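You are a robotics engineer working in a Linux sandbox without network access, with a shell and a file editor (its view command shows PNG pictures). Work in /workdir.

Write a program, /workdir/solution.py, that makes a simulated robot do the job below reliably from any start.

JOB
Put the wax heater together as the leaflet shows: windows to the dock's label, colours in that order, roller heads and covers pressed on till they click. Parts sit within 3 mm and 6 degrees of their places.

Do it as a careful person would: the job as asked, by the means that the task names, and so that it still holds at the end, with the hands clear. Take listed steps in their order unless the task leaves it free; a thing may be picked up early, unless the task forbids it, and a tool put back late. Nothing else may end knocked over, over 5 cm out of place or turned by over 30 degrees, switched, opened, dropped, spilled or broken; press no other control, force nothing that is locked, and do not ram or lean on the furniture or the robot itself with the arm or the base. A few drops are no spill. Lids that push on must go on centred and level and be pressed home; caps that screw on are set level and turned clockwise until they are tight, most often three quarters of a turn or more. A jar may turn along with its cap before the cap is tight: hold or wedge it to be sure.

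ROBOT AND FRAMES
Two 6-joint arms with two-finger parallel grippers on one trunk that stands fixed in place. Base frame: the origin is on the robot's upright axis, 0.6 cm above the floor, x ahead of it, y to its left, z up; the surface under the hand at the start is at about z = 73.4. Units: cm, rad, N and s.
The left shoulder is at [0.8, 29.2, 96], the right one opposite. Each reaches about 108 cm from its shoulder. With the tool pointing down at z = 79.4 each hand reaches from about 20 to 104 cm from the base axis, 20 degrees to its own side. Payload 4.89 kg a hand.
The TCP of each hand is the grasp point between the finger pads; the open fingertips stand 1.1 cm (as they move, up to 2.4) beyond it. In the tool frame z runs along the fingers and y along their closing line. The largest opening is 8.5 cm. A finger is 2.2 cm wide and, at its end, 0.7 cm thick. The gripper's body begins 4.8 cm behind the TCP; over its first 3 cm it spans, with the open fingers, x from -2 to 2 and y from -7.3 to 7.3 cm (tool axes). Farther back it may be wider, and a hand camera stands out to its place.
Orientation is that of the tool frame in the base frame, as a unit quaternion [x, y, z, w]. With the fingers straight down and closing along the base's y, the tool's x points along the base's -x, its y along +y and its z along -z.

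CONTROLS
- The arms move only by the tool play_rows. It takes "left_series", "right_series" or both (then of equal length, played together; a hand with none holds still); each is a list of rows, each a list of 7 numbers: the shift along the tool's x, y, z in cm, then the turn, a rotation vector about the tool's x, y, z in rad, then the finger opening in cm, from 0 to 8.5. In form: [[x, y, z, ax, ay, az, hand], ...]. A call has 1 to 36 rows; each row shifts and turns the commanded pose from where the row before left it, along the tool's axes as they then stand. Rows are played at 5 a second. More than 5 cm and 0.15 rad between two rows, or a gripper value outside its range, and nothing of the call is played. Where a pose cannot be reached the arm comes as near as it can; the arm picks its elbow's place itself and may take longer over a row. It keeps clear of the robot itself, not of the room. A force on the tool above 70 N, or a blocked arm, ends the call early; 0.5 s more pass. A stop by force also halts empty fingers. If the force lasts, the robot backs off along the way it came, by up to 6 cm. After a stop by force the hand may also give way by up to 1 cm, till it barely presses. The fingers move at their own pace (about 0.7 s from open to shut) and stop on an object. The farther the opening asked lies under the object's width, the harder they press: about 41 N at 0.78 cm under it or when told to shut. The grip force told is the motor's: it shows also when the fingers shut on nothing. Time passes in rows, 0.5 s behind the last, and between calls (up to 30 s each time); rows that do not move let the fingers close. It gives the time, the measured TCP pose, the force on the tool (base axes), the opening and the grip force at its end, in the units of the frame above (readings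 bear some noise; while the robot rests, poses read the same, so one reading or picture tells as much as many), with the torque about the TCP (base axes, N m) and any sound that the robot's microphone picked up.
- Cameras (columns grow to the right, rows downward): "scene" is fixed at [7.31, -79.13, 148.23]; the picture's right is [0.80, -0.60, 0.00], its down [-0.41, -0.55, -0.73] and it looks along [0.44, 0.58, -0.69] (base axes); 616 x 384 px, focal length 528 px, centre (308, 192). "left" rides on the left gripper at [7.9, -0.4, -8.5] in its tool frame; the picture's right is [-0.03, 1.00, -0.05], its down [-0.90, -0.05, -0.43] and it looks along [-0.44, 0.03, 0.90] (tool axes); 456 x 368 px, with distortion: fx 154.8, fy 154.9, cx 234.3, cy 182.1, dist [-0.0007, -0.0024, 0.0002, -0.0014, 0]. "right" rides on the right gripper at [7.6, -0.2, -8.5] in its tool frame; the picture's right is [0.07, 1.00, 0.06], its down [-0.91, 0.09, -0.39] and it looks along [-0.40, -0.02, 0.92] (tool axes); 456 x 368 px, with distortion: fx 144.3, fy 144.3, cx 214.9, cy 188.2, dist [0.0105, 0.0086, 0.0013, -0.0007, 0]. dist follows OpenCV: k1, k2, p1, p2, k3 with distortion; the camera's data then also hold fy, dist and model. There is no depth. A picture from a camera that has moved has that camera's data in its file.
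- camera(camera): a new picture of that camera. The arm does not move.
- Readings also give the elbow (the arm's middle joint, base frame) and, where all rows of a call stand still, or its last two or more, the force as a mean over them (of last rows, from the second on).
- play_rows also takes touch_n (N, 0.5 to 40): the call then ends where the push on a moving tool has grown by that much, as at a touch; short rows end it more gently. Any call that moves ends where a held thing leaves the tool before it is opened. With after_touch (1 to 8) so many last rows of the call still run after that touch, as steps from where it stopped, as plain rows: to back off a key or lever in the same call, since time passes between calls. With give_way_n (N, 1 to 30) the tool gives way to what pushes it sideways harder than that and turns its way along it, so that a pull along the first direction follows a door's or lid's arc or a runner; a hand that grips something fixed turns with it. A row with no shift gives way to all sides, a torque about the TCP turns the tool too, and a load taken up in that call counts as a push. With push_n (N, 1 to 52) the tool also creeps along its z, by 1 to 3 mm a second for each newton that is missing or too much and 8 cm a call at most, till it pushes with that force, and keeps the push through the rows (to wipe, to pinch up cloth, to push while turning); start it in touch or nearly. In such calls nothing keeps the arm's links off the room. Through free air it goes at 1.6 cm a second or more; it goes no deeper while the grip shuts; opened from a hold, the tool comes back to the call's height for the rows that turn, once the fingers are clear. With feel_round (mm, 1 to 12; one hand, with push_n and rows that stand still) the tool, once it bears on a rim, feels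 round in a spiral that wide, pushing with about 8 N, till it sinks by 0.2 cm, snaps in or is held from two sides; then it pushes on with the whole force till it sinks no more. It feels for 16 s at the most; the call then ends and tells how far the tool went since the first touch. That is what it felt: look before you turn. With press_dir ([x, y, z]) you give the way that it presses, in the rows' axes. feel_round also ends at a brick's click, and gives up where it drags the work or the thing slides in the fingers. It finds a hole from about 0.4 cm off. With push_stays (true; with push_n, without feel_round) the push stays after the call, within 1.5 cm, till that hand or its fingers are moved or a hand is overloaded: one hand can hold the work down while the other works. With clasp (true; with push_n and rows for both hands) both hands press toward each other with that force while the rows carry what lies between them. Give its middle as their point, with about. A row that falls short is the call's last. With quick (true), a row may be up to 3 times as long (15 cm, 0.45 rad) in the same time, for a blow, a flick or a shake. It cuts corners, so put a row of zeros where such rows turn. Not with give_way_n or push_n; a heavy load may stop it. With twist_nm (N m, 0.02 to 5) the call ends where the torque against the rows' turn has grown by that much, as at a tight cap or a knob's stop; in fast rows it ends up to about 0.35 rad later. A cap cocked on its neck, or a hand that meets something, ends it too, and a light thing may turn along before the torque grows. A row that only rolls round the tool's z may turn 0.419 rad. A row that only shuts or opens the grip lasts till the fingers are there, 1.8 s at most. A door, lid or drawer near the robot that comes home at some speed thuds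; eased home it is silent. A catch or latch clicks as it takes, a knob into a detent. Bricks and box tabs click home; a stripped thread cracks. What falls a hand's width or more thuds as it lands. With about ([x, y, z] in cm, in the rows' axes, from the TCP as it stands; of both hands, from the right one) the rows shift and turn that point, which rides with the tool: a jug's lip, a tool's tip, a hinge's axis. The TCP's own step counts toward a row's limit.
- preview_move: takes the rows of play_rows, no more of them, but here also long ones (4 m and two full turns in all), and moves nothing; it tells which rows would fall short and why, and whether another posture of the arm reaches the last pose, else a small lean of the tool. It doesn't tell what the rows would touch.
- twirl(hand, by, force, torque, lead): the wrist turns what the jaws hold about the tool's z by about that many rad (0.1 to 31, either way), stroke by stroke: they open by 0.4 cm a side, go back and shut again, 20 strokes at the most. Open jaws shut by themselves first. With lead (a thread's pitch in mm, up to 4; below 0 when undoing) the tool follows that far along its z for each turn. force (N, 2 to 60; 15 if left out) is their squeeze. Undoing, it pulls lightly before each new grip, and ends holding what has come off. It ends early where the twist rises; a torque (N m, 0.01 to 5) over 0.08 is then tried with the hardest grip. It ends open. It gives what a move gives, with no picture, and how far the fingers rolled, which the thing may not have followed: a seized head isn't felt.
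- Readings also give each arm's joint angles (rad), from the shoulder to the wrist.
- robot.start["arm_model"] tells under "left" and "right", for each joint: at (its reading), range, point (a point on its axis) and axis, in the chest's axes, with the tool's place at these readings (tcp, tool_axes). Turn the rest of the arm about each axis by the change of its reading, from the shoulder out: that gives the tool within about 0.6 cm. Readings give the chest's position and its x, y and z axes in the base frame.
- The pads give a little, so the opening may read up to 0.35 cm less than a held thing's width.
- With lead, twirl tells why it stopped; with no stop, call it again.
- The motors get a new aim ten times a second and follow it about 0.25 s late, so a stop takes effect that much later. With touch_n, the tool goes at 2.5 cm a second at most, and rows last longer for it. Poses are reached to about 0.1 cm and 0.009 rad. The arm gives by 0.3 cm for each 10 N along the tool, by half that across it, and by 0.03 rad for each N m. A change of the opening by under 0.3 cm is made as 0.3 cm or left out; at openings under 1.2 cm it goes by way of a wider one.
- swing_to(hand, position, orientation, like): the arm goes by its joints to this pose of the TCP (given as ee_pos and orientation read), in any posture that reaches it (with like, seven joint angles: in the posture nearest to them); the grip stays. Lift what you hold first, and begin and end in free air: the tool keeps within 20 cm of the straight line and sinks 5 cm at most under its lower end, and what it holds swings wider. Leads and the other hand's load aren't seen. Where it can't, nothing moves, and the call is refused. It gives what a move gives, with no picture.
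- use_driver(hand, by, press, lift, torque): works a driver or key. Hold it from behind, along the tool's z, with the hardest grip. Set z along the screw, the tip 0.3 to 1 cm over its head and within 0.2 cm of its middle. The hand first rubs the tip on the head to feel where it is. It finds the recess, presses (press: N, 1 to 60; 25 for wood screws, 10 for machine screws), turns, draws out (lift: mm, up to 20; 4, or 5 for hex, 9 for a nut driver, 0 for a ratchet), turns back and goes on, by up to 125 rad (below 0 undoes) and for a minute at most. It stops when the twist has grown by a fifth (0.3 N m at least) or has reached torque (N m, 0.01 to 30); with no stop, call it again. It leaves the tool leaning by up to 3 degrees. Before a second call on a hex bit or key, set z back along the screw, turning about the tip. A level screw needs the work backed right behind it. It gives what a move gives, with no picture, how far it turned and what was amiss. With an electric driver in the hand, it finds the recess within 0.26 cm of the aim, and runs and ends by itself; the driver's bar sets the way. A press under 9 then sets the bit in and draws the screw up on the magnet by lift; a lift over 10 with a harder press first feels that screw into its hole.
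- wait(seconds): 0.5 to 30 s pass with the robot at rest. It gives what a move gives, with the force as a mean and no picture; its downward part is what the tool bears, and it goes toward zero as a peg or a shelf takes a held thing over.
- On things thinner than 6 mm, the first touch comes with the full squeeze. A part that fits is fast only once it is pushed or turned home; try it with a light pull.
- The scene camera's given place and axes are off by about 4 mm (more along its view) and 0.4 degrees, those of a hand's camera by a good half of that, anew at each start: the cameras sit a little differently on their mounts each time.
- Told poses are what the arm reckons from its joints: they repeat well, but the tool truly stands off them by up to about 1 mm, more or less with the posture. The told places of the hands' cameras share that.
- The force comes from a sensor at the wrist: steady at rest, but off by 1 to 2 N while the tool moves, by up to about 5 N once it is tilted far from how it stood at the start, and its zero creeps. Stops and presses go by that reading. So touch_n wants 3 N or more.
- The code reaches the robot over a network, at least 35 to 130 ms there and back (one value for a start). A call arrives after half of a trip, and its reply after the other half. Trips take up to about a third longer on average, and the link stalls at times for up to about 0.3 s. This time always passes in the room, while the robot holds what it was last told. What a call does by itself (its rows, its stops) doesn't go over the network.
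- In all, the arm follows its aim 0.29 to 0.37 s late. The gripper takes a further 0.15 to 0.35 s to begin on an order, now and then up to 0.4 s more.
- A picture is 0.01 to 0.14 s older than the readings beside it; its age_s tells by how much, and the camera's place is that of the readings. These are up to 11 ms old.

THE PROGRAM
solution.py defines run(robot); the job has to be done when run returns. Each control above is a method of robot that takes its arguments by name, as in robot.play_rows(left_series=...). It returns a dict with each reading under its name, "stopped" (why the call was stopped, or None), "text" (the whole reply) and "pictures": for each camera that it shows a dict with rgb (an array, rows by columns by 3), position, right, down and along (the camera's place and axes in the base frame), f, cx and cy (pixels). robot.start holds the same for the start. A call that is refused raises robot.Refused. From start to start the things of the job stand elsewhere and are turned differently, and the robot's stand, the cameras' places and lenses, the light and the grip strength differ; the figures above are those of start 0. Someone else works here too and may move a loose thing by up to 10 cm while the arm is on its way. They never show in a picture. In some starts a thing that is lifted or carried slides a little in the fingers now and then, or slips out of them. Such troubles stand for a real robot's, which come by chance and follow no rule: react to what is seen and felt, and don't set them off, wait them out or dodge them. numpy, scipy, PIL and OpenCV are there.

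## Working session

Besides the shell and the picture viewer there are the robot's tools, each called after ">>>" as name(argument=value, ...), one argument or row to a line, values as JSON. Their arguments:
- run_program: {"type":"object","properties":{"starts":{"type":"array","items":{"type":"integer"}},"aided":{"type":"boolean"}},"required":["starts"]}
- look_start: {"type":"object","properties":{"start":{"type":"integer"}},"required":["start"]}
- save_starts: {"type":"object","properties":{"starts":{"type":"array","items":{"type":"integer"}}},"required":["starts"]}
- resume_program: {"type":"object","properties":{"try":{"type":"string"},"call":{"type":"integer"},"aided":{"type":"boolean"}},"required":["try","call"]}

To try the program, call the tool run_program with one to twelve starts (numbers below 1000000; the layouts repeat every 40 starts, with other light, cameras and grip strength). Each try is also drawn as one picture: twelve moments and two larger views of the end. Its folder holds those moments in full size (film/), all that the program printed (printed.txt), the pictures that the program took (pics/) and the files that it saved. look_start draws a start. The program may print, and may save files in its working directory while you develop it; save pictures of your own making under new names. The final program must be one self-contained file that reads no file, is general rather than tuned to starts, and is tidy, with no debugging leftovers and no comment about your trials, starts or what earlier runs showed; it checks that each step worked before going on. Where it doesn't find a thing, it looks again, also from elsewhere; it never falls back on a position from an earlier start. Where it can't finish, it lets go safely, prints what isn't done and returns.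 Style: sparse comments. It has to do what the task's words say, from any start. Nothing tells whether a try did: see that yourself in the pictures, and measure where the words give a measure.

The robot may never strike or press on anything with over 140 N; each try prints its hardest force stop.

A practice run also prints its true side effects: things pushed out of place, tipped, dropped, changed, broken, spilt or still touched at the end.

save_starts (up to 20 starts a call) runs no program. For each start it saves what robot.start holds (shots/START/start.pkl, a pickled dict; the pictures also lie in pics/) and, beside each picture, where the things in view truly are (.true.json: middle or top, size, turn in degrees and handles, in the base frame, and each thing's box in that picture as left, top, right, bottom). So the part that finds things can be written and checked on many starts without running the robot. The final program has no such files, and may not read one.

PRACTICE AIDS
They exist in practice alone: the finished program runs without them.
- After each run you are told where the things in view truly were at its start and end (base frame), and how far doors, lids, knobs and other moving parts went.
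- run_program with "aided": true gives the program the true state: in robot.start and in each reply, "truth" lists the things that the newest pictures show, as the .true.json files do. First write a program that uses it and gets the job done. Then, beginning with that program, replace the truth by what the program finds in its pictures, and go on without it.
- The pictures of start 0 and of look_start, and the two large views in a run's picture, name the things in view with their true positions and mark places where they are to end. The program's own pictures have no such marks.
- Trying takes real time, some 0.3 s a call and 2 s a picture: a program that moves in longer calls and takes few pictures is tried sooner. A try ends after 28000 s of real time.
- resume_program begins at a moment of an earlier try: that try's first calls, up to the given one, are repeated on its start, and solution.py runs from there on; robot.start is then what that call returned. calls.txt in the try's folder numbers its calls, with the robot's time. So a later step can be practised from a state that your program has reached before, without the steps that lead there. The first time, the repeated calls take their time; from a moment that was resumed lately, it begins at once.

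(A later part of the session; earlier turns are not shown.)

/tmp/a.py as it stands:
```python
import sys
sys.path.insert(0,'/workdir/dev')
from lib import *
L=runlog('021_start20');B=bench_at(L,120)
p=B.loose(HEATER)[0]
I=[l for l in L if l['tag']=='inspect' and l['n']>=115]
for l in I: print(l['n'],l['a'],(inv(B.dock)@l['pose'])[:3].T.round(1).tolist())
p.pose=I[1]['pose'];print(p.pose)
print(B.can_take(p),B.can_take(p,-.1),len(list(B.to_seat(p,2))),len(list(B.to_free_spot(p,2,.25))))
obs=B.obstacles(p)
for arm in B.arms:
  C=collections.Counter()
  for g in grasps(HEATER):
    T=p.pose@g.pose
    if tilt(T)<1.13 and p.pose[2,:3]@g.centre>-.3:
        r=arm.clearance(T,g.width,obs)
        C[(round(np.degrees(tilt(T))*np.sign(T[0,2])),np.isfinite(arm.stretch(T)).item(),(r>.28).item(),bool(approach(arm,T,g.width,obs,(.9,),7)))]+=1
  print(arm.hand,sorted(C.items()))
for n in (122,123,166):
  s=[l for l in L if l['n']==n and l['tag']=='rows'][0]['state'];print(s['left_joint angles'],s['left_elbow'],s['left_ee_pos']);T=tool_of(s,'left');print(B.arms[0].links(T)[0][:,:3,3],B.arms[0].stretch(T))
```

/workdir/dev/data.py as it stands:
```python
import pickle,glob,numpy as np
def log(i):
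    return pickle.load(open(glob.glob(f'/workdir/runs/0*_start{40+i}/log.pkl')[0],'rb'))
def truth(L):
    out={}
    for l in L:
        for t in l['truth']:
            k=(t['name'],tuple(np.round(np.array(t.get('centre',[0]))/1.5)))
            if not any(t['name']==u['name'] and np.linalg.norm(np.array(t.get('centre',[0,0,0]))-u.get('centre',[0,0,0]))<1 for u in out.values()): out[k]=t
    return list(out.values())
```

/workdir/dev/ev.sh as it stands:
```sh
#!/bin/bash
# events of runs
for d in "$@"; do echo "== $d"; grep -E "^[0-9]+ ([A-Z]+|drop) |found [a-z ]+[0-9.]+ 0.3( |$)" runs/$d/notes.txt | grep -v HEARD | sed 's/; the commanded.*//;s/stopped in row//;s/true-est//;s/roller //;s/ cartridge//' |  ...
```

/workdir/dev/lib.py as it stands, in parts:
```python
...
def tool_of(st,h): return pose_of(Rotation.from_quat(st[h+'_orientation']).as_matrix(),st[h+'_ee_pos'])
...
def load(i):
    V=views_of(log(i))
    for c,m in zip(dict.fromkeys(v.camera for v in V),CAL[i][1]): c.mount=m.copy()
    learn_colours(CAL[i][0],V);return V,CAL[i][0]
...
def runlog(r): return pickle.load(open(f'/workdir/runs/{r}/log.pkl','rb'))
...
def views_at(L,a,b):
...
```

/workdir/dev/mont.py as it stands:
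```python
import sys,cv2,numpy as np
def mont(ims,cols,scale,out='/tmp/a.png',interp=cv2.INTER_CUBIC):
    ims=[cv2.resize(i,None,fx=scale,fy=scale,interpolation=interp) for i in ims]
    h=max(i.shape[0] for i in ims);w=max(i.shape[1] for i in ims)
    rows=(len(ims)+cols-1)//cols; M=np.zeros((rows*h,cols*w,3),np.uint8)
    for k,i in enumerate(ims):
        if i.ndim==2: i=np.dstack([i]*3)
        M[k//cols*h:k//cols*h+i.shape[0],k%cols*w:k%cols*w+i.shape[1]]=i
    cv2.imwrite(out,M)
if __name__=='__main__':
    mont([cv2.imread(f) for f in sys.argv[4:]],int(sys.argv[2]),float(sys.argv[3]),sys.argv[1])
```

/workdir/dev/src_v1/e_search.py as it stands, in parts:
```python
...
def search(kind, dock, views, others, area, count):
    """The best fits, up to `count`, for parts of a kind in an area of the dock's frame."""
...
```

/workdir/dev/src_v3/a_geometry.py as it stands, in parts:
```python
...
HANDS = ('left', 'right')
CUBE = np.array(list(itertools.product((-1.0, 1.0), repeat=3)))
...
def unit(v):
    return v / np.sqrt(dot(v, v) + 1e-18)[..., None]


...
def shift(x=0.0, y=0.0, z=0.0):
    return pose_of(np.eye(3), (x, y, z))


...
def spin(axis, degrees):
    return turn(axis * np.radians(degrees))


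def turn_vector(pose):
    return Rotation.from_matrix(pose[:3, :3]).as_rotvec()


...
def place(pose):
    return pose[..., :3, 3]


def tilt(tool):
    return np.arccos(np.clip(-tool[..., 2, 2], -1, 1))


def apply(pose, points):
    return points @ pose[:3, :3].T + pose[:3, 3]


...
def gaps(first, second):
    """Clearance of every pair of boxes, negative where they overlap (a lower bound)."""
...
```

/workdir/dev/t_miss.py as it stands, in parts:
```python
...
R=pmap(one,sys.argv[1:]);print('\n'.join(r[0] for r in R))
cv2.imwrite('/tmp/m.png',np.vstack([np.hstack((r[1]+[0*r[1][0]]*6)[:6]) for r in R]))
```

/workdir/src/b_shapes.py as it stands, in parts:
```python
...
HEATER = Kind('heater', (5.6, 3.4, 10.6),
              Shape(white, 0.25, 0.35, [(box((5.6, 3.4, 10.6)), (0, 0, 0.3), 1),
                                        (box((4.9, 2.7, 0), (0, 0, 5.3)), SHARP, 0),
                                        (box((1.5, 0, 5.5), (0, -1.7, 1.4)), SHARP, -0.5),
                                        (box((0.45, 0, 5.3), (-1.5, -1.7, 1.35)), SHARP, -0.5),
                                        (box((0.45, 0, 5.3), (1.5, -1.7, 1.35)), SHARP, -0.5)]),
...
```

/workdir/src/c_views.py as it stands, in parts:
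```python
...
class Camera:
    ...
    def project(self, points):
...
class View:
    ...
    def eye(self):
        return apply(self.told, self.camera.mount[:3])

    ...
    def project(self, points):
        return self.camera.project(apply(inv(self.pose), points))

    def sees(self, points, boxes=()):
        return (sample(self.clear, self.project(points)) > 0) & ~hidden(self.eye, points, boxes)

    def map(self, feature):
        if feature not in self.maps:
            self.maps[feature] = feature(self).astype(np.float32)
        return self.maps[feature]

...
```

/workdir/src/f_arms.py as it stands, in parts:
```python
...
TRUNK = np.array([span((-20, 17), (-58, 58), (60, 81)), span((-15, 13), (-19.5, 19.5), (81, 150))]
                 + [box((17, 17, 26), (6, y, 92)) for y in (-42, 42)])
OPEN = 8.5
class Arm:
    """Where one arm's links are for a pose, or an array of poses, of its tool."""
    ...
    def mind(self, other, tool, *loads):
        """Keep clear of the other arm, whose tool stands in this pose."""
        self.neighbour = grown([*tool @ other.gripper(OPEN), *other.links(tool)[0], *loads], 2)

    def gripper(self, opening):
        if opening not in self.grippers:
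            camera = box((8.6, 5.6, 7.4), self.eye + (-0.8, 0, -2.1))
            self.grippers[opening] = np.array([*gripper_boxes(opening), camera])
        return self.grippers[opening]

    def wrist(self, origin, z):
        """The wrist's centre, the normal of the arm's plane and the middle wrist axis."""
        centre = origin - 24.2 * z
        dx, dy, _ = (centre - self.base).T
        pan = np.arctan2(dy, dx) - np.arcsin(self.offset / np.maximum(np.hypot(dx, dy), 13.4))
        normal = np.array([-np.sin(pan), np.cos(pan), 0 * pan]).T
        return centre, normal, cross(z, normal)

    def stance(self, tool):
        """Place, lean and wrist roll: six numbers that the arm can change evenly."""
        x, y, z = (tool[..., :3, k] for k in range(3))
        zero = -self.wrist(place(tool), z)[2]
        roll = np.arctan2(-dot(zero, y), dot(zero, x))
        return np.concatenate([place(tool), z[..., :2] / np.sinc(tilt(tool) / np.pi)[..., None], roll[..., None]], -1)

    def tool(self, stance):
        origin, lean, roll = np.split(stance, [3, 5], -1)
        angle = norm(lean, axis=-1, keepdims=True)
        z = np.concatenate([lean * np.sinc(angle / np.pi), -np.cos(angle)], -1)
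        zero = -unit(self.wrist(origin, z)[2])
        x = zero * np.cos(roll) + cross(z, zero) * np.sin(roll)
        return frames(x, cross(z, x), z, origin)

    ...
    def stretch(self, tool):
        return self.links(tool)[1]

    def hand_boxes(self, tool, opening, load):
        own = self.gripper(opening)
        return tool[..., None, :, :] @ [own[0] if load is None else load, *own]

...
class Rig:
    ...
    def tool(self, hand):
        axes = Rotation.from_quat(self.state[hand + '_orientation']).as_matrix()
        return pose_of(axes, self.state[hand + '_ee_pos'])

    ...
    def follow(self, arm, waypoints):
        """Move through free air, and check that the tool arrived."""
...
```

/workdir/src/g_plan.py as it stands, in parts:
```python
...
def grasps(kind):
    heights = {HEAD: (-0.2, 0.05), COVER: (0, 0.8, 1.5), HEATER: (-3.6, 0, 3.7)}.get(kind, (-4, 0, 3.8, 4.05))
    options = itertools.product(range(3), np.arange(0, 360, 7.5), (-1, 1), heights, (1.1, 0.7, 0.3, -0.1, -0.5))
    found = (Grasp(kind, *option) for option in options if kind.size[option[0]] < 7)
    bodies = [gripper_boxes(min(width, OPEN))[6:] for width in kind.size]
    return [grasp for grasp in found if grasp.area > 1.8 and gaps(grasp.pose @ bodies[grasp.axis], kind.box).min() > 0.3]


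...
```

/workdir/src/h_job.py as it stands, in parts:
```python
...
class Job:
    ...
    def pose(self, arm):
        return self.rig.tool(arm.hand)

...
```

```bash
cd /workdir; V=1 python3 dev/mock.py 20; cat >> /tmp/a.py <<'E'
arm=B.arms[1];seen=set()
for g in grasps(HEATER):
    T=p.pose@g.pose
    key=(round(np.degrees(tilt(T))*np.sign(T[1,2])),int(np.sign(T[1,0])))
    if tilt(T)<1.13 and p.pose[2,:3]@g.centre>-.3 and np.isfinite(arm.stretch(T)) and key not in seen and abs(g.centre[2])<1.5:
        seen.add(key)
        links=arm.links(T)[0];hand=arm.hand_boxes(T,g.width,None);moving=np.concatenate([hand,links[:3]])
        G=gaps(moving,[*TRUNK,*arm.neighbour]);i=np.unravel_index(G.argmin(),G.shape)
        print(key,'obs',gaps(moving,obs).min().round(1),'self',gaps(hand[-7:],links[2:]).min().round(1),'trunk/nb',G.min().round(1),i[0]-len(moving),i[1],len(G[0]),'upper',gaps(links[3:],arm.neighbour).min().round(1))
print(arm.neighbour[-4:,:3,3],B.arms[0].links(B.arms[0].park)[0][-1])
E
python3 /tmp/a.py | tail -32; sed -n 1,25p dev/t_plan.py
```

```text
20: left 10 rows 757 risk 1.4x71 legs 2.8 routes 64/0 2s cpu 27s MOVE roller head early rx0/0 MOVE cover early rx0/0 ry0/0 ly0/0 TROUBLE there is no room to take the heater TROUBLE there is no room to take the heater X 
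[[ 19.48  68.83 109.93]
 [ 12.77  65.63 113.75]
 [  6.03  50.2  125.81]
 [ 19.39  38.34 116.94]] 29.56871946442656
[-1.567, -0.211, 0.0, 2.374, 1.295, 1.433, 0.49] [6.69, 33.1, 137.6] [22.77, 53.79, 92.58]
[[ 19.46  68.82 111.91]
 [ 12.75  65.6  115.72]
 [  6.02  49.33 126.63]
 [ 19.39  37.49 116.77]] 30.764916599839793
(37, 1) obs 2.5 self 4.0 trunk/nb -5.1 -4 22 23 upper 9.2
(37, -1) obs 2.2 self 4.0 trunk/nb -2.7 -5 22 23 upper 9.2
(30, 1) obs 2.0 self 4.2 trunk/nb -5.1 -4 22 23 upper 9.1
(30, -1) obs 2.0 self 4.2 trunk/nb -3.9 -5 22 23 upper 9.1
(22, 1) obs 1.7 self 3.5 trunk/nb -5.1 -5 22 23 upper 8.9
(22, -1) obs 1.7 self 3.5 trunk/nb -5.1 -5 22 23 upper 8.9
(15, 1) obs 1.5 self 3.0 trunk/nb -6.1 -8 22 23 upper 8.3
(15, -1) obs 1.5 self 3.0 trunk/nb -6.1 -8 22 23 upper 8.3
(7, 1) obs 1.6 self 2.8 trunk/nb -6.1 -8 22 23 upper 7.4
(7, -1) obs 1.6 self 2.8 trunk/nb -6.1 -8 22 23 upper 7.4
(0, 1) obs 1.7 self 3.0 trunk/nb -6.1 -3 22 23 upper 6.3
(0, -1) obs 1.7 self 3.0 trunk/nb -6.1 -3 22 23 upper 6.3
(-8, 1) obs 1.6 self 3.5 trunk/nb -8.2 -2 22 23 upper 4.8
(-8, -1) obs 1.6 self 3.5 trunk/nb -8.2 -2 22 23 upper 4.8
(-15, 1) obs 1.5 self 3.1 trunk/nb -8.6 -2 22 23 upper 10.6
(-15, -1) obs 1.5 self 3.1 trunk/nb -8.6 -2 22 23 upper 10.6
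[[ 38.39  54.54 136.2 ]
 [ 30.15  55.9  136.2 ]
 [ 11.37  47.16 136.46]
 [ 10.9   28.13 116.36]] [[  5.62  -4.16   4.15  10.9 ]
 [  5.4    4.33   3.98  28.13]
 [-26.11   0.     1.72 116.36]
 [  0.     0.     0.     1.  ]]
import os;os.environ['OPENBLAS_NUM_THREADS']='1'
exec(open('/workdir/dev/lib.py').read())
R=pickle.load(open('/workdir/data/R.pkl','rb'))
def bench(i):
    d=true_dock(i);lf=[t for t in TR[i] if 'leaflet' in t['name']][0]
    arms=[Arm(h,np.array([8,0,-8.4])) for h in HANDS];arms[0].mind(arms[1],arms[1].park);arms[1].mind(arms[0],arms[0].park)
    B=Bench(arms,d,true_pose(lf)@pose_of([[24,0,0],[0,10,6],[0,0,14.5]],(0,5,1.25)))
    for k in NAMES:
        for t in TR[i]:
            if t['name']==NAMES[k]:
                P=true_pose(t)
                if t['tilt'] and (k.step<2 or t['tilt']!=90):
                    Q=min([r[9] for r in R if r[0]==i and r[1]==k.name],key=lambda p:norm(place(p)-place(P)))
                    if k.step<2:P=Q
                    elif k is COVER:P=Q@pose_of((inv(Q)@P)[:3,:3].round(),0)
                B.parts.append(Part(k,P))
    return B
def one(i):
    B=bench(i);d=B.dock
    out=f'{i}:';t0=time.time()
    for p in B.loose():
        if B.gets_shut_in(p):
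            t=next(B.to_free_spot(p,1),None);out+=' pre%s[%d,%d]'%(p.kind.name[0],*place(inv(d)@p.pose)[:2])+('xyz'[t.grasp.axis] if t else 'FAIL')
            if t:p.pose=t.goal
    for step in range(4):
```

```bash
cd /workdir; sed -i 's/^arm=B.arms\[1\]/arm=B.arms[0]/; s/ and abs(g.centre\[2\])<1.5//' /tmp/a.py; python3 /tmp/a.py | grep "obs "; diff dev/src_v3/f_arms.py src/f_arms.py; python3 dev/trace.py 017_start20 150 206 | cut -c1-120 | grep touch; dev/ev.sh 017_start20
```

```text
(60, 1) obs 1.3 self -3.6 trunk/nb 0.8 -2 1 23 upper 23.0
(60, -1) obs -3.9 self 1.9 trunk/nb 0.8 -2 1 23 upper 23.0
(52, 1) obs 1.3 self -2.7 trunk/nb -0.4 -2 1 23 upper 25.4
(52, -1) obs -2.3 self 2.3 trunk/nb -0.4 -2 1 23 upper 25.4
(45, 1) obs 1.2 self -1.7 trunk/nb -1.3 -2 1 23 upper 27.7
(45, -1) obs -0.5 self 2.6 trunk/nb -1.3 -2 1 23 upper 27.7
(37, 1) obs 1.3 self -0.6 trunk/nb -1.2 -2 1 23 upper 29.8
(37, -1) obs 1.3 self 2.9 trunk/nb -1.2 -2 1 23 upper 29.8
(30, 1) obs 1.3 self 0.6 trunk/nb 0.1 -2 1 23 upper 31.6
(30, -1) obs 1.3 self 3.1 trunk/nb 0.1 -2 1 23 upper 31.6
(22, 1) obs 1.4 self 2.0 trunk/nb -1.1 -1 3 23 upper 32.9
(22, -1) obs 1.4 self 3.4 trunk/nb -1.1 -1 3 23 upper 32.9
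(-53, -1) obs 1.3 self -4.0 trunk/nb -2.1 -2 3 23 upper 42.2
(-60, -1) obs 1.3 self -2.6 trunk/nb 0.8 -2 3 23 upper 41.9
18c18
<         self.grippers, self.robot = {}, TRUNK
---
>         self.grippers, self.neighbour = {}, None
22c22
<         self.robot = np.array([*TRUNK, *grown([*tool @ other.gripper(OPEN), *other.links(tool)[0], *loads], 1)])
---
>         self.neighbour = grown([*tool @ other.gripper(OPEN), *other.links(tool)[0], *loads], 2)
86,87c86,88
<         itself = np.minimum(gaps(hand[..., -7:, :, :], links[..., 2:, :, :]).min((-1, -2)),
<                             gaps(moving, self.robot).min((-1, -2)))
---
>         pairs = ((hand[..., -7:, :, :], links[..., 2:, :, :]), (moving, [*TRUNK, *self.neighbour]),
>                  (links[..., 3:, :, :], self.neighbour))
>         itself = np.min([gaps(*pair).min((-1, -2)) for pair in pairs], 0)
224a226,229
> 
>     def weigh(self, hand):
>         self.play(hand, np.zeros((6, 6)))
>         return -self.state.get(hand + '_mean force', self.force(hand))[2]
206 r 15 {'touch_n': 7} p [-12.71  -1.24   7.16] z [-0.473, -0.08, -0.878] y [-0.166, 0.986, 0.0] F [ 1.78  0.84 -1.4 ] 
== 017_start20
66 MOVE head early
91 drop heater 16 24
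91 TROUBLE test drop
118 found heater 0.34 0.3 |  [-0.18  2.97  0.08] yaw 0.7 tilt 0/0
118 found cover 0.52 0.3 |  [12.78 -5.06 -5.27] yaw 50.4 tilt 90/78
160 TROUBLE the heater is not where it was seen
187 found heater 0.8 0.3 |  [-0.01 -0.02 -0.04] yaw -0.4 tilt 66/66
210 SLID heater |  [ 0.    0.08 -0.03] yaw -0.4 tilt 3/3
227 TROUBLE the arm fell short
236 TROUBLE the arm fell short
245 TROUBLE the arm fell short
254 TROUBLE the arm fell short
264 TROUBLE the arm fell short
273 TROUBLE the arm fell short
282 TROUBLE the arm fell short
291 TROUBLE the arm fell short
```

>>> look_start(
  start=20,
)

```text
clock: 0.0
left_ee_pos: [58.42, 39.99, 111.62]
left_orientation: [0.0, 1.0, 0.0, 0.0]
left_ft_force: [0.0, 0.0, 0.0]
left_wrist_torque: [0.0, 0.0, 0.0]
left_opening: 8.5
left_gripper_force: 0.1
left_joint angles: [-0.22, 0.038, 0.0, 1.6, 1.639, 1.571, -0.22]
left_elbow: [7.72, 41.69, 138.5]
right_ee_pos: [55.09, -10.29, 105.83]
right_orientation: [0.0, 1.0, 0.001, 0.0]
right_ft_force: [0.0, 0.0, 0.0]
right_wrist_torque: [0.0, 0.0, 0.0]
right_opening: 8.5
right_gripper_force: 0.0
right_joint angles: [0.342, 0.201, 0.0, 1.566, 1.766, 1.569, 0.342]
right_elbow: [13.69, -38.51, 137.69]
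chest position: [0.01, 0.0, 96.0]
chest axes: [[1.0, -0.0002, 0.0], [0.0002, 1.0, 0.0], [0.0, 0.0, 1.0]]
pictures: runs/022_start20/pics/000_scene.png, runs/022_start20/pics/000_right.png, runs/022_start20/pics/000_left.png
```

```bash
cd /workdir; grep -l preview dev/*.py; cat dev/build.py; cat dev/msgs.py; python3 dev/msgs.py '0[12]*' | grep -v leant | sed 's/hand out of reach, approached as far as the arm can//' | cut -c1-170 | head -50; time python3 dev/mock.py | cut -c1-220 | grep -v -E "left 0 .*cpu [0-9]+s +X"
```

```text
# python3 dev/build.py [aid|final] [exp=FILE] [from=RUN:CALL]
import glob,sys,pickle,base64
s=''.join(open(f).read() for f in sorted(glob.glob('/workdir/src/*.py')))
o=dict(a.split('=') for a in sys.argv if '=' in a)
if 'final' in sys.argv: s=''.join(l for l in s.splitlines(True) if not l.rstrip().endswith('# DEV'))
else:
    s+=open('/workdir/dev/wrap.py').read()+f"DROP = {o.get('drop',0)}\nALWAYS = {o.get('always',0)}\nSAVED = None\n"+(f"MISHAPS = {o['mishaps']}\n" if 'mishaps' in o else '')
    if 'from' in o:
        r,c=o['from'].split(':');L=pickle.load(open(f'/workdir/runs/{r}/log.pkl','rb'))
        st=[l for l in L if l['tag'] in('dock','state') and l['n']<=int(c)][-1];print('state from call',st['n'])
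        s+=f"import base64\nSAVED = pickle.loads(base64.b64decode({base64.b64encode(pickle.dumps(st))!r}))\n"
    if 'exp' in o: s+=open(o['exp']).read()
open('/workdir/solution.py','w').write(s);compile(s,'solution.py','exec');print(len(s.splitlines()),'lines')
import sys,glob,pickle
for r in sorted(glob.glob('/workdir/runs/'+sys.argv[1])):
    k=0
    for l in pickle.load(open(r+'/log.pkl','rb')):
        if l['tag']=='rows':
            t=[x for x in l['state']['text'].splitlines() if not x.startswith(('left_','right_','chest','clock','stopped','heard')) and not any(w in x for w in('push','mean','joints allow'))]
            if t and k<2: k+=1;print(r[14:],l['n'],' '.join(t)[:330])
011_start0 163 the right tool went since the first touch: [0.07, 0.04, -0.09]
011_start0 256 the right tool went since the first touch: [0.1, 0.0, 0.0]
011_start15 633 stops so far: 1, the hardest at 71 N
011_start15 634 stops so far: 1, the hardest at 71 N
013_start0 211 the right tool went since the first touch: [-0.01, -0.02, -0.07]
013_start0 238 the right tool went since the first touch: [-0.12, 0.01, -0.19]
013_start6 268 the right tool went since the first touch: [-0.31, -0.14, -0.36]
013_start6 311 the left tool went since the first touch: [-0.15, 0.0, -0.25]
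013_start8 249 the left tool went since the first touch: [-0.09, -0.13, -0.23]
013_start8 272 the left tool went since the first touch: [-0.02, -0.02, -0.21]
015_start0 26 the right tool went since the first touch: [0.01, -0.02, -0.1]
015_start0 31 the right tool went since the first touch: [0.38, 0.3, -0.28]
017_start20 227 left : row 10 (row 10: the arm would meet the robot's body; short by 0.6 cm and 0.105 rad)
017_start20 236 left : row 10 (row 10: the arm would meet the robot's body; short by 0.6 cm and 0.105 rad)
018_start17 455 right : row 17 (row 17: the arm would meet the other arm; short by 1.7 cm and 0.035 rad)
018_start17 456 right : row 1 (row 1: the arm would meet the other arm; short by 0.7 cm and 0.017 rad)
021_start20 122 left : row 16 (row 16: the arm would meet the robot's body; short by 0.4 cm and 0.017 rad)
021_start20 163 left : row 16 (row 16: the arm would meet the robot's body; short by 0.3 cm and 0.017 rad)
1: left 0 rows 2061 risk 2.5x411 legs 3.7 routes 130/0 5s cpu 23s MOVE roller head early MOVE roller head 0.25 MOVE roller head 0.25 X 14 23 14
2: left 0 rows 2235 risk 2.3x474 legs 3.9 routes 144/0 6s cpu 30s MOVE yellow cartridge -0.1 MOVE pink cartridge 0.25 MOVE cover 0.25 MOVE roller head 0.25 X 14 14 14
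3: left 0 rows 1963 risk 2.6x405 legs 3.8 routes 121/0 5s cpu 16s MOVE roller head 0.25 MOVE cover 0.25 X 14 14 14
4: left 0 rows 2474 risk 1.9x528 legs 3.8 routes 143/0 6s cpu 30s MOVE cover early MOVE green cartridge 0.25 MOVE roller head 0.25 MOVE roller head 0.25 MOVE cover 0.25 X 14 14 14
5: left 0 rows 1841 risk 2.3x350 legs 3.6 routes 113/0 4s cpu 13s MOVE roller head early X 14 14 14
6: left 0 rows 2103 risk 2.6x476 legs 4.3 routes 127/0 5s cpu 23s MOVE cover early MOVE cover early MOVE roller head 0.25 X 14 14 14
7: left 0 rows 2191 risk 2.8x431 legs 4.0 routes 140/0 5s cpu 26s MOVE pink cartridge 0.25 MOVE roller head 0.25 MOVE cover 0.25 MOVE cover 0.25 X 14 14 14
8: left 0 rows 2022 risk 2.5x384 legs 3.4 routes 126/0 4s cpu 17s MOVE roller head early MOVE cover early X 14 14 14
9: left 0 rows 1886 risk 2.4x380 legs 3.7 routes 120/0 5s cpu 18s MOVE roller head early MOVE roller head 0.25 X 14 14 14
10: left 0 rows 1626 risk 3.0x324 legs 3.9 routes 111/0 4s cpu 13s MOVE cover 0.25 X 18 18 14
11: left 0 rows 2414 risk 2.3x500 legs 3.6 routes 147/0 5s cpu 30s MOVE yellow cartridge 0.25 MOVE roller head 0.25 MOVE cover 0.25 MOVE cover 0.25 MOVE cover 0.25 X 14 14 14
12: left 0 rows 1919 risk 2.5x398 legs 4.1 routes 117/0 4s cpu 14s MOVE roller head 0.25 X 14 14 14
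13: left 0 rows 2278 risk 3.0x454 legs 3.9 routes 143/0 5s cpu 28s MOVE roller head early MOVE yellow cartridge 0.25 MOVE cover 0.25 MOVE cover 0.25 MOVE cover 0.25 X 14 14 14
14: left 0 rows 2179 risk 2.7x434 legs 3.6 routes 141/0 5s cpu 23s MOVE roller head 0.25 MOVE roller head 0.25 MOVE roller head 0.25 MOVE cover 0.25 X 14 14 14
15: left 0 rows 1780 risk 2.8x325 legs 3.5 routes 115/0 4s cpu 12s MOVE cover 0.25 X 14 14 14
16: left 0 rows 2124 risk 2.5x407 legs 3.8 routes 132/0 4s cpu 18s MOVE roller head early MOVE cover early MOVE cover early X 14 18 14
17: left 0 rows 1991 risk 3.2x459 legs 3.8 routes 117/0 4s cpu 16s MOVE roller head early MOVE roller head 0.25 X 14 14 14
18: left 0 rows 1808 risk 2.5x361 legs 3.6 routes 117/0 4s cpu 23s MOVE cover early MOVE green cartridge 0.25 X 14 14 14
19: left 0 rows 1795 risk 3.4x295 legs 3.4 routes 121/0 4s cpu 15s MOVE roller head 0.25 MOVE roller head 0.25 X 18 14 14
20: left 10 rows 757 risk 1.4x71 legs 2.8 routes 64/0 2s cpu 24s MOVE roller head early MOVE cover early TROUBLE there is no room to take the heater TROUBLE there is no room to take the heater X 
21: left 0 rows 1757 risk 2.8x385 legs 3.8 routes 111/0 4s cpu 14s MOVE yellow cartridge 0.25 X 14 14 14
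22: left 0 rows 1641 risk 2.3x366 legs 3.7 routes 111/0 3s cpu 10s MOVE roller head early X 14 14 14
23: left 0 rows 2119 risk 2.3x424 legs 3.5 routes 129/0 4s cpu 17s MOVE yellow cartridge 0.25 MOVE roller head 0.25 MOVE roller head 0.25 X 14 14 14
24: left 0 rows 2450 risk 2.4x520 legs 3.7 routes 151/0 5s cpu 30s MOVE cover early MOVE pink cartridge 0.25 MOVE roller head 0.25 MOVE roller head 0.25 MOVE roller head 0.25 MOVE cover 0.25 X 14 14 14
25: left 0 rows 2120 risk 2.6x407 legs 3.6 routes 138/0 5s cpu 19s MOVE yellow cartridge 0.25 MOVE roller head 0.25 MOVE roller head 0.25 MOVE cover 0.25 X 14 14 14
26: left 0 rows 1935 risk 2.5x431 legs 4.0 routes 116/0 4s cpu 13s MOVE cover 0.25 X 14 14 14
27: left 0 rows 1937 risk 2.2x405 legs 4.1 routes 114/0 4s cpu 13s MOVE yellow cartridge 0.25 X 14 14 14
28: left 0 rows 1879 risk 2.4x376 legs 3.9 routes 120/0 4s cpu 14s MOVE roller head 0.25 MOVE roller head 0.25 X 14 14 14
29: left 0 rows 1916 risk 2.2x416 legs 4.0 routes 118/0 5s cpu 15s MOVE roller head 0.25 MOVE cover 0.25 X 14 14 14
30: left 0 rows 2316 risk 2.6x480 legs 3.6 routes 147/0 6s cpu 22s MOVE heater 0.25 MOVE pink cartridge 0.25 MOVE roller head 0.25 MOVE roller head 0.25 MOVE cover 0.25 X 14 14 14
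31: left 0 rows 1928 risk 2.5x448 legs 4.0 routes 120/0 5s cpu 16s MOVE roller head early MOVE roller head early X 14 14 14
32: left 0 rows 2303 risk 2.8x462 legs 4.1 routes 143/0 5s cpu 23s MOVE roller head early MOVE cover early MOVE green cartridge 0.25 MOVE roller head 0.25 MOVE cover 0.25 X 23 18 14
33: left 0 rows 2002 risk 2.4x445 legs 3.6 routes 127/0 4s cpu 19s MOVE roller head early MOVE cover early MOVE cover 0.25 X 14 14 14
34: left 0 rows 1815 risk 2.3x372 legs 3.8 routes 113/0 4s cpu 12s MOVE roller head 0.25 X 14 14 14
35: left 0 rows 2177 risk 2.9x414 legs 3.6 routes 136/0 5s cpu 20s MOVE cover early MOVE yellow cartridge 0.25 MOVE roller head 0.25 MOVE roller head 0.25 X 14 18 18
36: left 0 rows 2158 risk 2.4x451 legs 3.9 routes 127/0 5s cpu 20s MOVE pink cartridge 0.25 MOVE roller head 0.25 MOVE cover 0.25 X 14 14 14
37: left 0 rows 1913 risk 2.6x323 legs 3.5 routes 114/0 4s cpu 13s MOVE cover early X 14 14 14
38: left 0 rows 2130 risk 2.3x466 legs 3.8 routes 132/0 5s cpu 20s MOVE roller head early MOVE roller head 0.25 MOVE cover 0.25 X 14 14 14
39: left 0 rows 1884 risk 2.6x401 legs 3.9 routes 120/0 4s cpu 15s MOVE roller head early MOVE heater 0.25 X 14 14 14Traceback (most recent call last):
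  File "/workdir/dev/msgs.py", line 4, in <module>
    for l in pickle.load(open(r+'/log.pkl','rb')):
                         ~~~~^^^^^^^^^^^^^^^^^^^
FileNotFoundError: [Errno 2] No such file or directory: '/workdir/runs/022_start20/log.pkl'

real	6m18.523s
user	12m17.274s
sys	0m6.683s
```

```bash
cd /workdir; cat > dev/x20.py <<'E'

def real_run(robot):
    job = Job(robot); rig = job.rig; L, R = job.arms; rng = np.random.default_rng(1); DATA = []
    for arm in job.arms: rig.follow(arm, [shift(z=max(112 - job.pose(arm)[2, 3], 0)) @ job.pose(arm), arm.park])
    def survey(arm, other, n, xs, ys, zs):
        arm.mind(other, job.pose(other)); H = job.pose(arm); k = 0
        while k < n:
            lean = unit(rng.normal(size=2)) * rng.uniform(0, 1.25)
            st = np.r_[rng.uniform(*xs), rng.uniform(*ys), rng.uniform(*zs), lean, rng.uniform(-3, 3)]
            P = arm.tool(np.linspace(arm.stance(H), st, 9))
            c, nrm, ax = arm.wrist(place(P), P[:, :3, 2]); links = arm.links(P)[0]; hand = arm.hand_boxes(P, OPEN, None)
            s = norm(c - 10 * unit(ax) - arm.offset * nrm - arm.base, axis=1)
            if norm(ax, axis=1).min() < .4 or s.max() > 79 or norm((c - arm.base)[:, :2], axis=1).min() < 18: continue
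            mv = np.concatenate([hand, links[:, :3]], 1)
            g = np.minimum(gaps(mv, [*TRUNK, *arm.neighbour]).min((-1, -2)), gaps(hand, links[:, 3:]).min((-1, -2)))
            if not -6 < g[-1] < 5: continue
            rows = [[*map(float, np.r_[place(s), turn_vector(s)]), 8.5] for s in inv(P[:-1]) @ P[1:]]
            try: t = robot.preview_move(**{arm.hand + '_series': rows})['text']
            except robot.Refused as e: t = 'REFUSED ' + str(e)
            DATA.append((arm.hand, P, job.pose(other), t)); k += 1
    rig.follow(L, [shift(50, 35, 108) @ spin(Y, 180)])
    survey(L, R, 700, (20, 45), (-20, 65), (78, 105))
    rig.follow(L, [L.park])
    rig.follow(R, [shift(42, 5, 108) @ spin(Z, 40) @ spin(Y, 180)])
    survey(R, L, 150, (20, 40), (15, 55), (78, 100))
    rig.follow(R, [R.park])
    rig.follow(L, [shift(50, 30, 128) @ spin(Y, 180)])
    rig.follow(R, [shift(36, 0, 100) @ spin(Z, 40) @ spin(Y, 180)])
    survey(R, L, 250, (20, 40), (15, 55), (78, 100))
    pickle.dump((DATA, [a.eye for a in job.arms], robot.start['arm_model']), open('prev.pkl', 'wb'))
E
python3 dev/build.py exp=dev/x20.py
```

```text
1955 lines
```

>>> run_program(
  starts=[20],
  aided=true,
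)

```text
start 20: the program ran to its end; ended at 75 s after 1110 calls; force stops 0; side effects: none; picture: runs/023_start20/film.png
truly, at the start (base frame, cm): yellow wax cartridge middle [40.2, -35.8, 80.4], turned -159.0 degrees; cartridge heater middle [50.6, 22.6, 81.3], turned 4.0 degrees; pink wax cartridge middle [52.7, -39.3, 77.1], turned -171.0 degrees; cartridge heater middle [46.2, 32.5, 80.1], turned -165.0 degrees; green wax cartridge middle [39.4, -11.1, 81.6], turned -150.0 degrees; roller head middle [35.4, 18.5, 77.1], turned 4.0 degrees; dust cover middle [28.8, -20.8, 77.7], turned 50.0 degrees; roller head middle [32.2, 2.5, 77.1], turned -162.0 degrees; dust cover middle [43.7, 18.0, 77.7], turned 116.0 degrees; roller head middle [57.1, 7.3, 77.1], turned -36.0 degrees; dust cover middle [58.1, -10.2, 77.7], turned -123.0 degrees; wax heater leaflet middle [73.5, -1.0, 88.1], turned -87.0 degrees; heater dock middle [47.4, -0.7, 77.8], turned -85.0 degrees; black job board middle [43.0, -1.1, 76.5], turned -85.0 degrees; towel middle [70.0, 37.6, 77.3], its own corners [[79.7, 41.8, 77.0], [76.7, 31.6, 75.1], [77.0, 32.7, 75.7], [63.0, 49.5, 75.9]], 23% lying open
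truly, at the end (base frame, cm): cartridge heater middle [26.1, 35.8, 77.6], turned -86.0 degrees; yellow wax cartridge middle [40.2, -35.8, 80.4], turned -159.0 degrees; cartridge heater middle [50.6, 22.6, 81.3], turned 4.0 degrees; pink wax cartridge middle [52.7, -39.3, 77.1], turned -171.0 degrees; cartridge heater middle [46.2, 32.5, 80.1], turned -165.0 degrees; green wax cartridge middle [39.4, -11.1, 81.6], turned -150.0 degrees; roller head middle [35.4, 18.5, 77.1], turned 4.0 degrees; dust cover middle [28.8, -20.8, 77.7], turned 50.0 degrees; roller head middle [32.2, 2.5, 77.1], turned -162.0 degrees; dust cover middle [43.7, 18.0, 77.7], turned 116.0 degrees; roller head middle [57.1, 7.3, 77.1], turned -36.0 degrees; dust cover middle [58.1, -10.2, 77.7], turned -123.0 degrees; heater dock middle [47.4, -0.7, 77.8], turned -85.0 degrees; black job board middle [43.0, -1.1, 76.5], turned -85.0 degrees; wax heater leaflet middle [73.5, -1.0, 88.1], turned -87.0 degrees
clock 64.8 real 116 cpu 3
```

```bash
cd /workdir; cat > /tmp/b.py <<'E'
import sys
sys.path.insert(0,'/workdir/dev')
from lib import *
D,eyes,model=pickle.load(open('runs/023_start20/prev.pkl','rb'))
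print(collections.Counter(re.sub(r'[-\d.]+','#',re.sub(r'rows? [\d, -]+','R',d[3]))[:150] for d in D).most_common(8))
for d in D[:6]: print(d[3][:600])
print(str(model['left'])[:1500])
E
python3 /tmp/b.py
```

```text
[('every row is in reach', 1012), ("left hand would fall short: R(R: the arm would meet the robot's body; short by # cm and # rad; no clear posture reaches the last pose from here; it do", 37), ('right hand would fall short: R(R: the arm would meet the other arm; short by # cm and # rad; no clear posture reaches the last pose from here; it does', 36), ('right hand would fall short: R(R: the arm would meet the other arm; short by # cm and # rad; no clear posture reaches the last pose from here)', 7), ("left hand would fall short: R(R: the arm would meet the robot's body; short by # cm and # rad; another posture of the arm reaches the last pose)", 3), ('left hand would fall short: R(R: the arm would meet the other arm; short by # cm and # rad; no clear posture reaches the last pose from here; it does ', 3), ("left hand would fall short: R(R: the arm would meet the robot's body; short by # cm and # rad; no clear posture reaches the last pose from here)", 1), ('right hand would fall short: R(R: the arm would meet the other arm; short by # cm and # rad; another posture of the arm reaches the last pose)', 1)]
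every row is in reach
every row is in reach
every row is in reach
every row is in reach
every row is in reach
every row is in reach
{'at': [-0.22009, 0.0377, 0.0, 1.60064, 1.63834, 1.5708, -0.22009], 'range': [[-2.96706, 2.96706], [-1.65806, 1.95477], [0.0, 0.0], [0.03491, 2.86234], [-1.15192, 4.76475], [-2.96706, 2.96706], [-3.05433, 3.05433]], 'point': [[6.0, 42.0, 0.0], [9.01, 28.53, 0.0], [9.01, 28.53, 0.0], [7.72, 41.67, 42.47], [45.89, 50.2, 39.82], [48.66, 37.81, 39.82], [58.42, 39.99, 29.82]], 'axis': [[0.0, 0.0, -1.0], [-0.2182, 0.9759, 0.0], [0.0, 0.0, 0.0], [-0.2182, 0.9759, 0.0], [0.2182, -0.9759, 0.0], [0.9759, 0.2182, -0.0001], [0.0001, 0.0001, 1.0]], 'slides': [False, False, False, False, False, False, False], 'tcp': [58.41, 39.99, 15.61], 'tool_axes': [[-1.0, 0.0001, 0.0001], [0.0001, 1.0, -0.0001], [-0.0001, -0.0001, -1.0]]}
```

```bash
cd /workdir; cat > /tmp/b.py <<'E'
import sys
sys.path.insert(0,'/workdir/dev')
from lib import *
D,eyes,model=pickle.load(open('runs/023_start20/prev.pkl','rb'))
A={h:Arm(h,e) for h,e in zip(HANDS,eyes)}
MV=['fing','body','cam','w3','w2','fore'];OB=['base','trunk','shR','shL','o.hand','o.w','o.fore','o.upper','own.fore','own.upper']
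def feat(h,T,O):
    arm=A[h];o=A['left' if h=='right' else 'right'];links=arm.links(T)[0];hand=T@arm.gripper(OPEN);ol=o.links(O)[0]
    mv=[hand[:8],hand[8:-1],hand[-1:],links[:1],links[1:2],links[2:3]];ob=[TRUNK[:1],TRUNK[1:2],TRUNK[2:3],TRUNK[3:4],O@o.gripper(OPEN),ol[:2],ol[2:3],ol[3:],links[2:3],links[3:]]
    F=np.array([[gaps(m,b).min() for b in ob] for m in mv]);F[3:,8]=99;F[5,9]=99;return F
ok=[];bad=[]
for h,P,O,t in D:
    if t.startswith('every'): ok.append(feat(h,P[-1],O))
    else:
        r=int(re.search(r'row (\d+):',t).group(1));bad.append((feat(h,P[r],O),h,t,P[r],A[h].stretch(P[r])))
ok=np.array(ok);print(OB);m=ok.min(0)
for n,r in zip(MV,m): print(n.ljust(5),r.round(1))
for F,h,t,T,s in bad:
    i=np.unravel_index((F-m).argmin(),F.shape)
    print(h[0],'body' if 'body' in t else 'arm',re.search(r'short by ([\d.]+)',t).group(1),MV[i[0]],OB[i[1]],F[i].round(1),(F-m)[i].round(1),end=' | ')
L=runlog('021_start20');print()
for n in (122,123,166):
  s=[l for l in L if l['n']==n and l['tag']=='rows'][0]['state'];F=feat('left',tool_of(s,'left'),tool_of(s,'right'));print([(MV[i],OB[j],F[i,j].round(1).item()) for i,j in np.argwhere(F<4)])
E
python3 /tmp/b.py
```

```text
['base', 'trunk', 'shR', 'shL', 'o.hand', 'o.w', 'o.fore', 'o.upper', 'own.fore', 'own.upper']
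fing  [-1.2  0.3  8.7  0.3  8.6 19.5 15.5 -0.4  0.9 -0.8]
body  [-0.9 -5.7  3.9 -0.6  2.5  3.6  3.6 -2.7 -1.3  0.8]
cam   [-1.3 -5.6  5.6 -3.5  3.8 13.9 11.3 -2.  -4.2 -1.9]
w3    [-0.9 -5.6  4.3 -1.4  3.6  4.1  3.7 -2.3 99.   2. ]
w2    [-1.9 -6.   8.6 -4.6  2.1  6.3  3.6 -3.1 99.   1. ]
fore  [ 1.4 -5.5  3.6 -4.4  2.3  8.3  3.6  3.5 99.  99. ]
l body 2.0 w3 own.fore 99.0 0.0 | l body 1.4 fore shL -5.9 -1.6 | l body 3.8 fing own.upper -1.6 -0.8 | l body 3.4 body own.upper -2.7 -3.5 | l body 1.8 w3 own.fore 99.0 0.0 | l body 2.2 w3 own.upper -0.0 -2.0 | l body 3.4 fing own.upper -3.6 -2.8 | l body 1.4 w3 own.upper 1.1 -1.0 | l body 1.0 w3 own.upper 1.7 -0.3 | l body 1.0 fore shL -4.8 -0.4 | l body 2.8 body own.upper -0.0 -0.8 | l arm 4.2 w2 shR 5.4 -3.2 | l body 1.9 w3 own.upper 0.7 -1.3 | l body 0.7 fing trunk -0.5 -0.9 | l body 2.4 w3 own.upper -0.1 -2.1 | l body 4.9 w3 own.upper -1.1 -3.2 | l body 3.5 w3 own.upper 0.1 -1.9 | l body 1.5 fore trunk -12.7 -7.2 | l body 1.4 body own.upper -1.6 -2.4 | l body 1.1 fing own.fore -0.3 -1.2 | l body 0.6 w2 own.upper 0.2 -0.8 | l body 0.6 body own.upper -1.1 -1.9 | l body 3.1 w2 own.upper 0.1 -0.9 | l body 1.1 w3 own.upper 0.6 -1.4 | l body 1.8 w3 own.upper 1.9 -0.1 | l body 3.3 w3 own.upper 1.1 -0.9 | l body 1.2 w3 own.fore 99.0 0.0 | l body 0.5 fore trunk -16.1 -10.6 | l body 1.5 w3 own.upper 1.3 -0.7 | l body 0.6 fing own.fore -0.5 -1.4 | l body 2.1 body own.upper -2.1 -2.8 | l body 2.6 w3 own.upper 0.4 -1.6 | l body 2.5 fing own.fore -0.2 -1.1 | l body 2.6 w3 own.fore 99.0 0.0 | l body 1.9 fing own.fore -0.1 -1.0 | l body 0.8 body own.fore -1.5 -0.1 | l arm 0.7 body o.upper -3.0 -0.3 | l body 3.3 w3 own.upper 0.4 -1.7 | l arm 0.8 w2 shR 6.1 -2.5 | l body 2.3 w2 own.upper 0.1 -0.9 | l body 3.5 fing own.upper -4.8 -4.0 | l body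 4.3 fing own.upper -3.8 -3.0 | l body 1.9 w3 own.upper -0.2 -2.2 | l body 0.5 body own.upper -0.0 -0.8 | r arm 3.8 w3 own.fore 99.0 0.0 | r arm 0.3 w2 base -2.1 -0.2 | r arm 5.4 cam o.upper -2.2 -0.1 | r arm 2.6 w3 o.upper -2.6 -0.3 | r arm 2.9 fing o.upper -0.8 -0.4 | r arm 0.6 w3 own.fore 99.0 0.0 | r arm 3.1 fing o.hand 7.9 -0.7 | r arm 0.6 w3 own.fore 99.0 0.0 | r arm 1.8 w3 own.fore 99.0 0.0 | r arm 4.3 cam own.fore -4.4 -0.2 | r arm 1.1 w3 own.fore 99.0 0.0 | r arm 4.1 w3 own.fore 99.0 0.0 | r arm 2.1 w3 own.fore 99.0 0.0 | r arm 3.7 cam o.upper -2.1 -0.0 | r arm 1.4 w3 own.fore 99.0 0.0 | r arm 5.3 cam o.upper -4.4 -2.4 | r arm 2.7 cam o.upper -3.3 -1.2 | r arm 1.0 w3 own.fore 99.0 0.0 | r arm 5.4 w3 o.upper -2.8 -0.5 | r arm 2.0 cam o.upper -2.2 -0.1 | r arm 3.7 fing o.upper -0.8 -0.4 | r arm 3.9 fing o.upper -0.8 -0.4 | r arm 3.1 w3 own.fore 99.0 0.0 | r arm 0.6 w3 own.fore 99.0 0.0 | r arm 2.0 w3 own.fore 99.0 0.0 | r arm 5.1 cam o.upper -4.0 -1.9 | r arm 1.0 fing o.upper -1.3 -0.9 | r arm 1.5 fing base -1.3 -0.1 | r arm 0.4 w3 own.fore 99.0 0.0 | r arm 5.1 fing shL -1.8 -2.1 | r arm 2.6 w3 own.fore 99.0 0.0 | r arm 5.2 w3 shL -3.3 -1.9 | r arm 1.1 body shL -3.2 -2.6 | r arm 2.7 body shL -0.9 -0.3 | r arm 1.3 w3 own.fore 99.0 0.0 | r arm 2.5 w3 own.fore 99.0 0.0 | r arm 1.1 fore o.upper 3.5 -0.0 | r arm 6.0 cam shL -5.4 -2.0 | r arm 2.6 body o.upper -3.8 -1.1 | r arm 3.0 cam own.fore -5.6 -1.4 | r arm 4.1 body shL -2.6 -2.0 | r arm 0.8 w3 own.fore 99.0 0.0 | r arm 1.8 body shL -1.4 -0.8 | r arm 1.5 w3 own.fore 99.0 0.0 | 
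[('fing', 'shL', 2.7), ('fing', 'own.upper', 2.2), ('body', 'shL', 4.0), ('body', 'own.fore', 3.7)]
[('fing', 'shL', 2.7), ('fing', 'own.upper', 1.6), ('body', 'shL', 3.9), ('body', 'own.fore', 3.6)]
[('fing', 'shL', 2.7), ('fing', 'own.upper', 1.8), ('body', 'shL', 3.9), ('body', 'own.fore', 3.7), ('fore', 'shL', 3.8)]
```

```bash
cd /workdir; cat > /tmp/c.py <<'E'
exec(open('/tmp/b.py').read().split('ok=[]')[0])
pts=[]
for h,P,O,t in D:
    if t.startswith('every'):
        l=A[h].links(P[-1])[0];c,n,ax=A[h].wrist(place(P[-1]),P[-1][:3,2]);k=c-10*unit(ax)
        pts+=[c,k,k-A[h].offset*n,apply(P[-1],-12*Z)]
pts=np.array(pts)
for z in range(80,140,6):
    print(z,[ (lambda q: round(q[:,0].min()) if len(q) else None)(pts[(pts[:,2]>=z)&(pts[:,2]<z+6)&(abs(pts[:,1])>=y)&(abs(pts[:,1])<y+5)]) for y in range(0,35,5)])
for h,P,O,t in D:
    if 'body' in t:
        r=int(re.search(r'row (\d+):',t).group(1));F=feat(h,P[r],O)
        if F[:,1].min()<2 and F[:,8:].min()>2:
            c,n,ax=A[h].wrist(place(P[r]),P[r][:3,2]);k=c-10*unit(ax);print(place(P[r]),c,k,k-A[h].offset*n,F[:,1],t[60:100])
E
python3 /tmp/c.py; ls runs/023_start20/film | head -20
```

```text
80 [30, 40, 22, 21, 30, 27, 30]
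86 [16, 20, 15, 19, 18, 21, 20]
92 [17, 19, 16, 21, 18, 17, 19]
98 [17, 15, 14, 13, 11, 14, 18]
104 [16, 16, 15, 16, 14, 7, 17]
110 [15, 15, 16, 14, 15, 5, 16]
116 [15, 16, 16, 14, 10, 6, 13]
122 [18, 19, 15, 20, 14, 9, 16]
128 [20, 37, 30, 25, 16, None, None]
134 [None, None, None, None, None, None, None]
[20.29 -0.09 81.14] [ 20.25  -5.33 104.76] [ 14.97   2.96 106.6 ] [ 26.27  10.16 106.6 ] [-0.54  0.21  5.08 -4.35 -5.38  1.18]  the robot's body; short by 0.7 cm and 0
00_0s.png
01_7s.png
02_17s.png
03_22s.png
04_27s.png
05_33s.png
06_43s.png
07_48s.png
08_53s.png
09_61s.png
10_71s.png
11_75s.png
```

View /workdir/runs/023_start20/film.png

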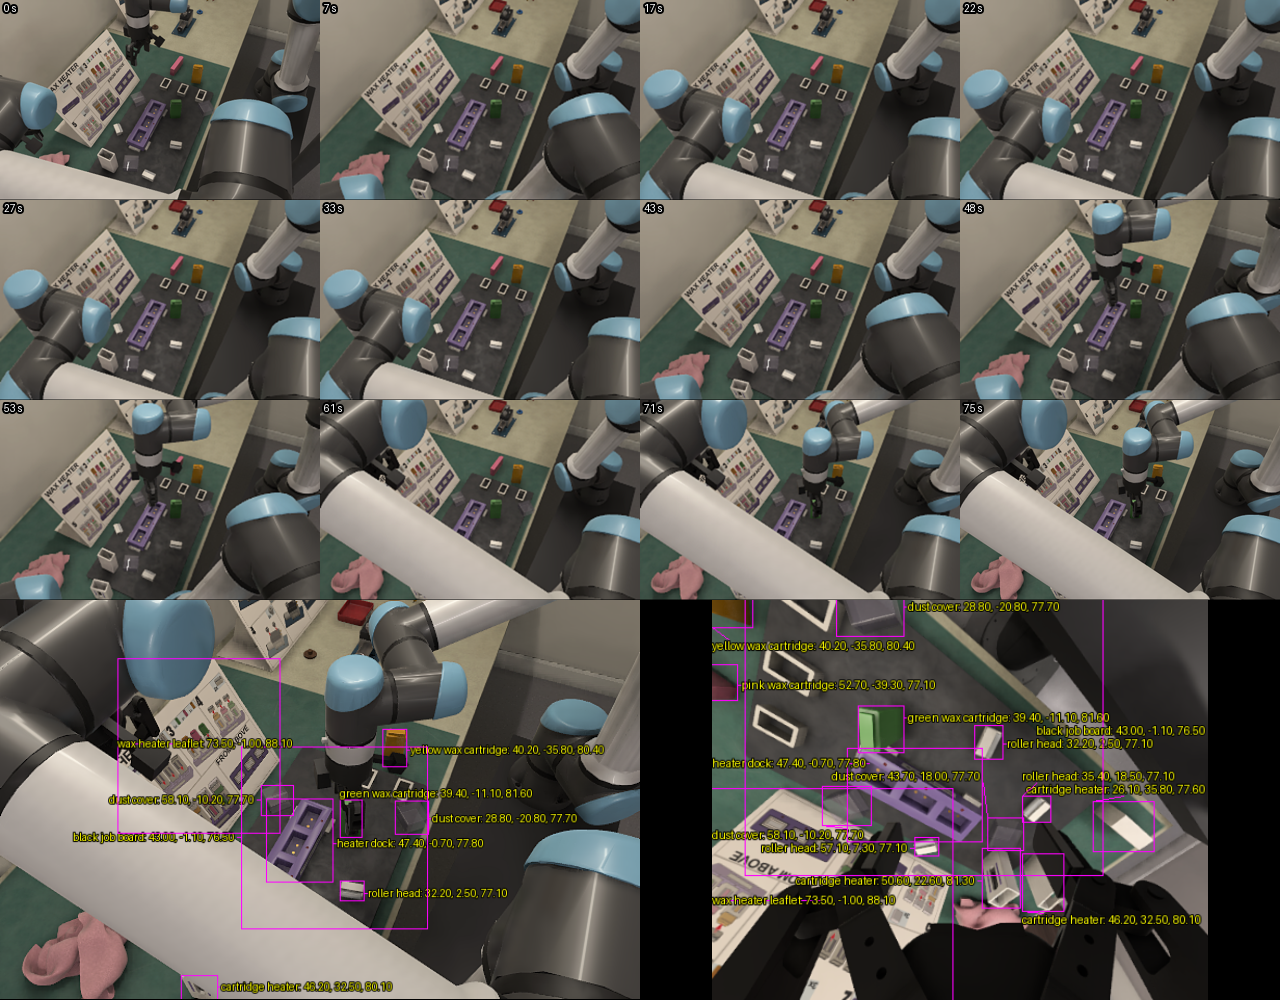

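```bash
cd /workdir; cat > /tmp/d.py <<'E'
import sys
sys.path.insert(0,'/workdir/dev')
from lib import *
L=runlog('021_start12');V=views_at(L,0,900)
sc=lambda v:(v.pose[:3,2]@unit(np.array([5,0,105])-v.eye))*v.sees(np.array([[5,0,105.],[5,15,110],[5,-15,110]])).mean()
V=sorted(V,key=lambda v:-sc(v));U=[]
for v in V:
    if all(norm(v.eye-u.eye)>15 for u in U): U.append(v)
ims=[]
for v in U[:4]:
    im=cv2.resize((255*(v.raw[...,::-1]/255)**.5).astype('u1'),None,fx=1.4,fy=1.4)
    for b in TRUNK[1:2]:
        c=apply(b,CUBE)
        for i,j in itertools.combinations(range(8),2):
            if abs(CUBE[i]-CUBE[j]).sum()==2:
                q=np.linspace(c[i],c[j],15)
                for p in v.project(q[v.sees(q)]): cv2.circle(im,tuple((p*1.4).astype(int).tolist()),1,(0,0,255),-1)
    cv2.putText(im,str(v.eye.round()),(5,15),0,.5,(0,255,255));ims.append(im)
cv2.imwrite('/tmp/m.png',np.vstack([np.hstack(ims[:2]),np.hstack(ims[2:])]))
E
python3 /tmp/d.py
```

```text
(no output)
```

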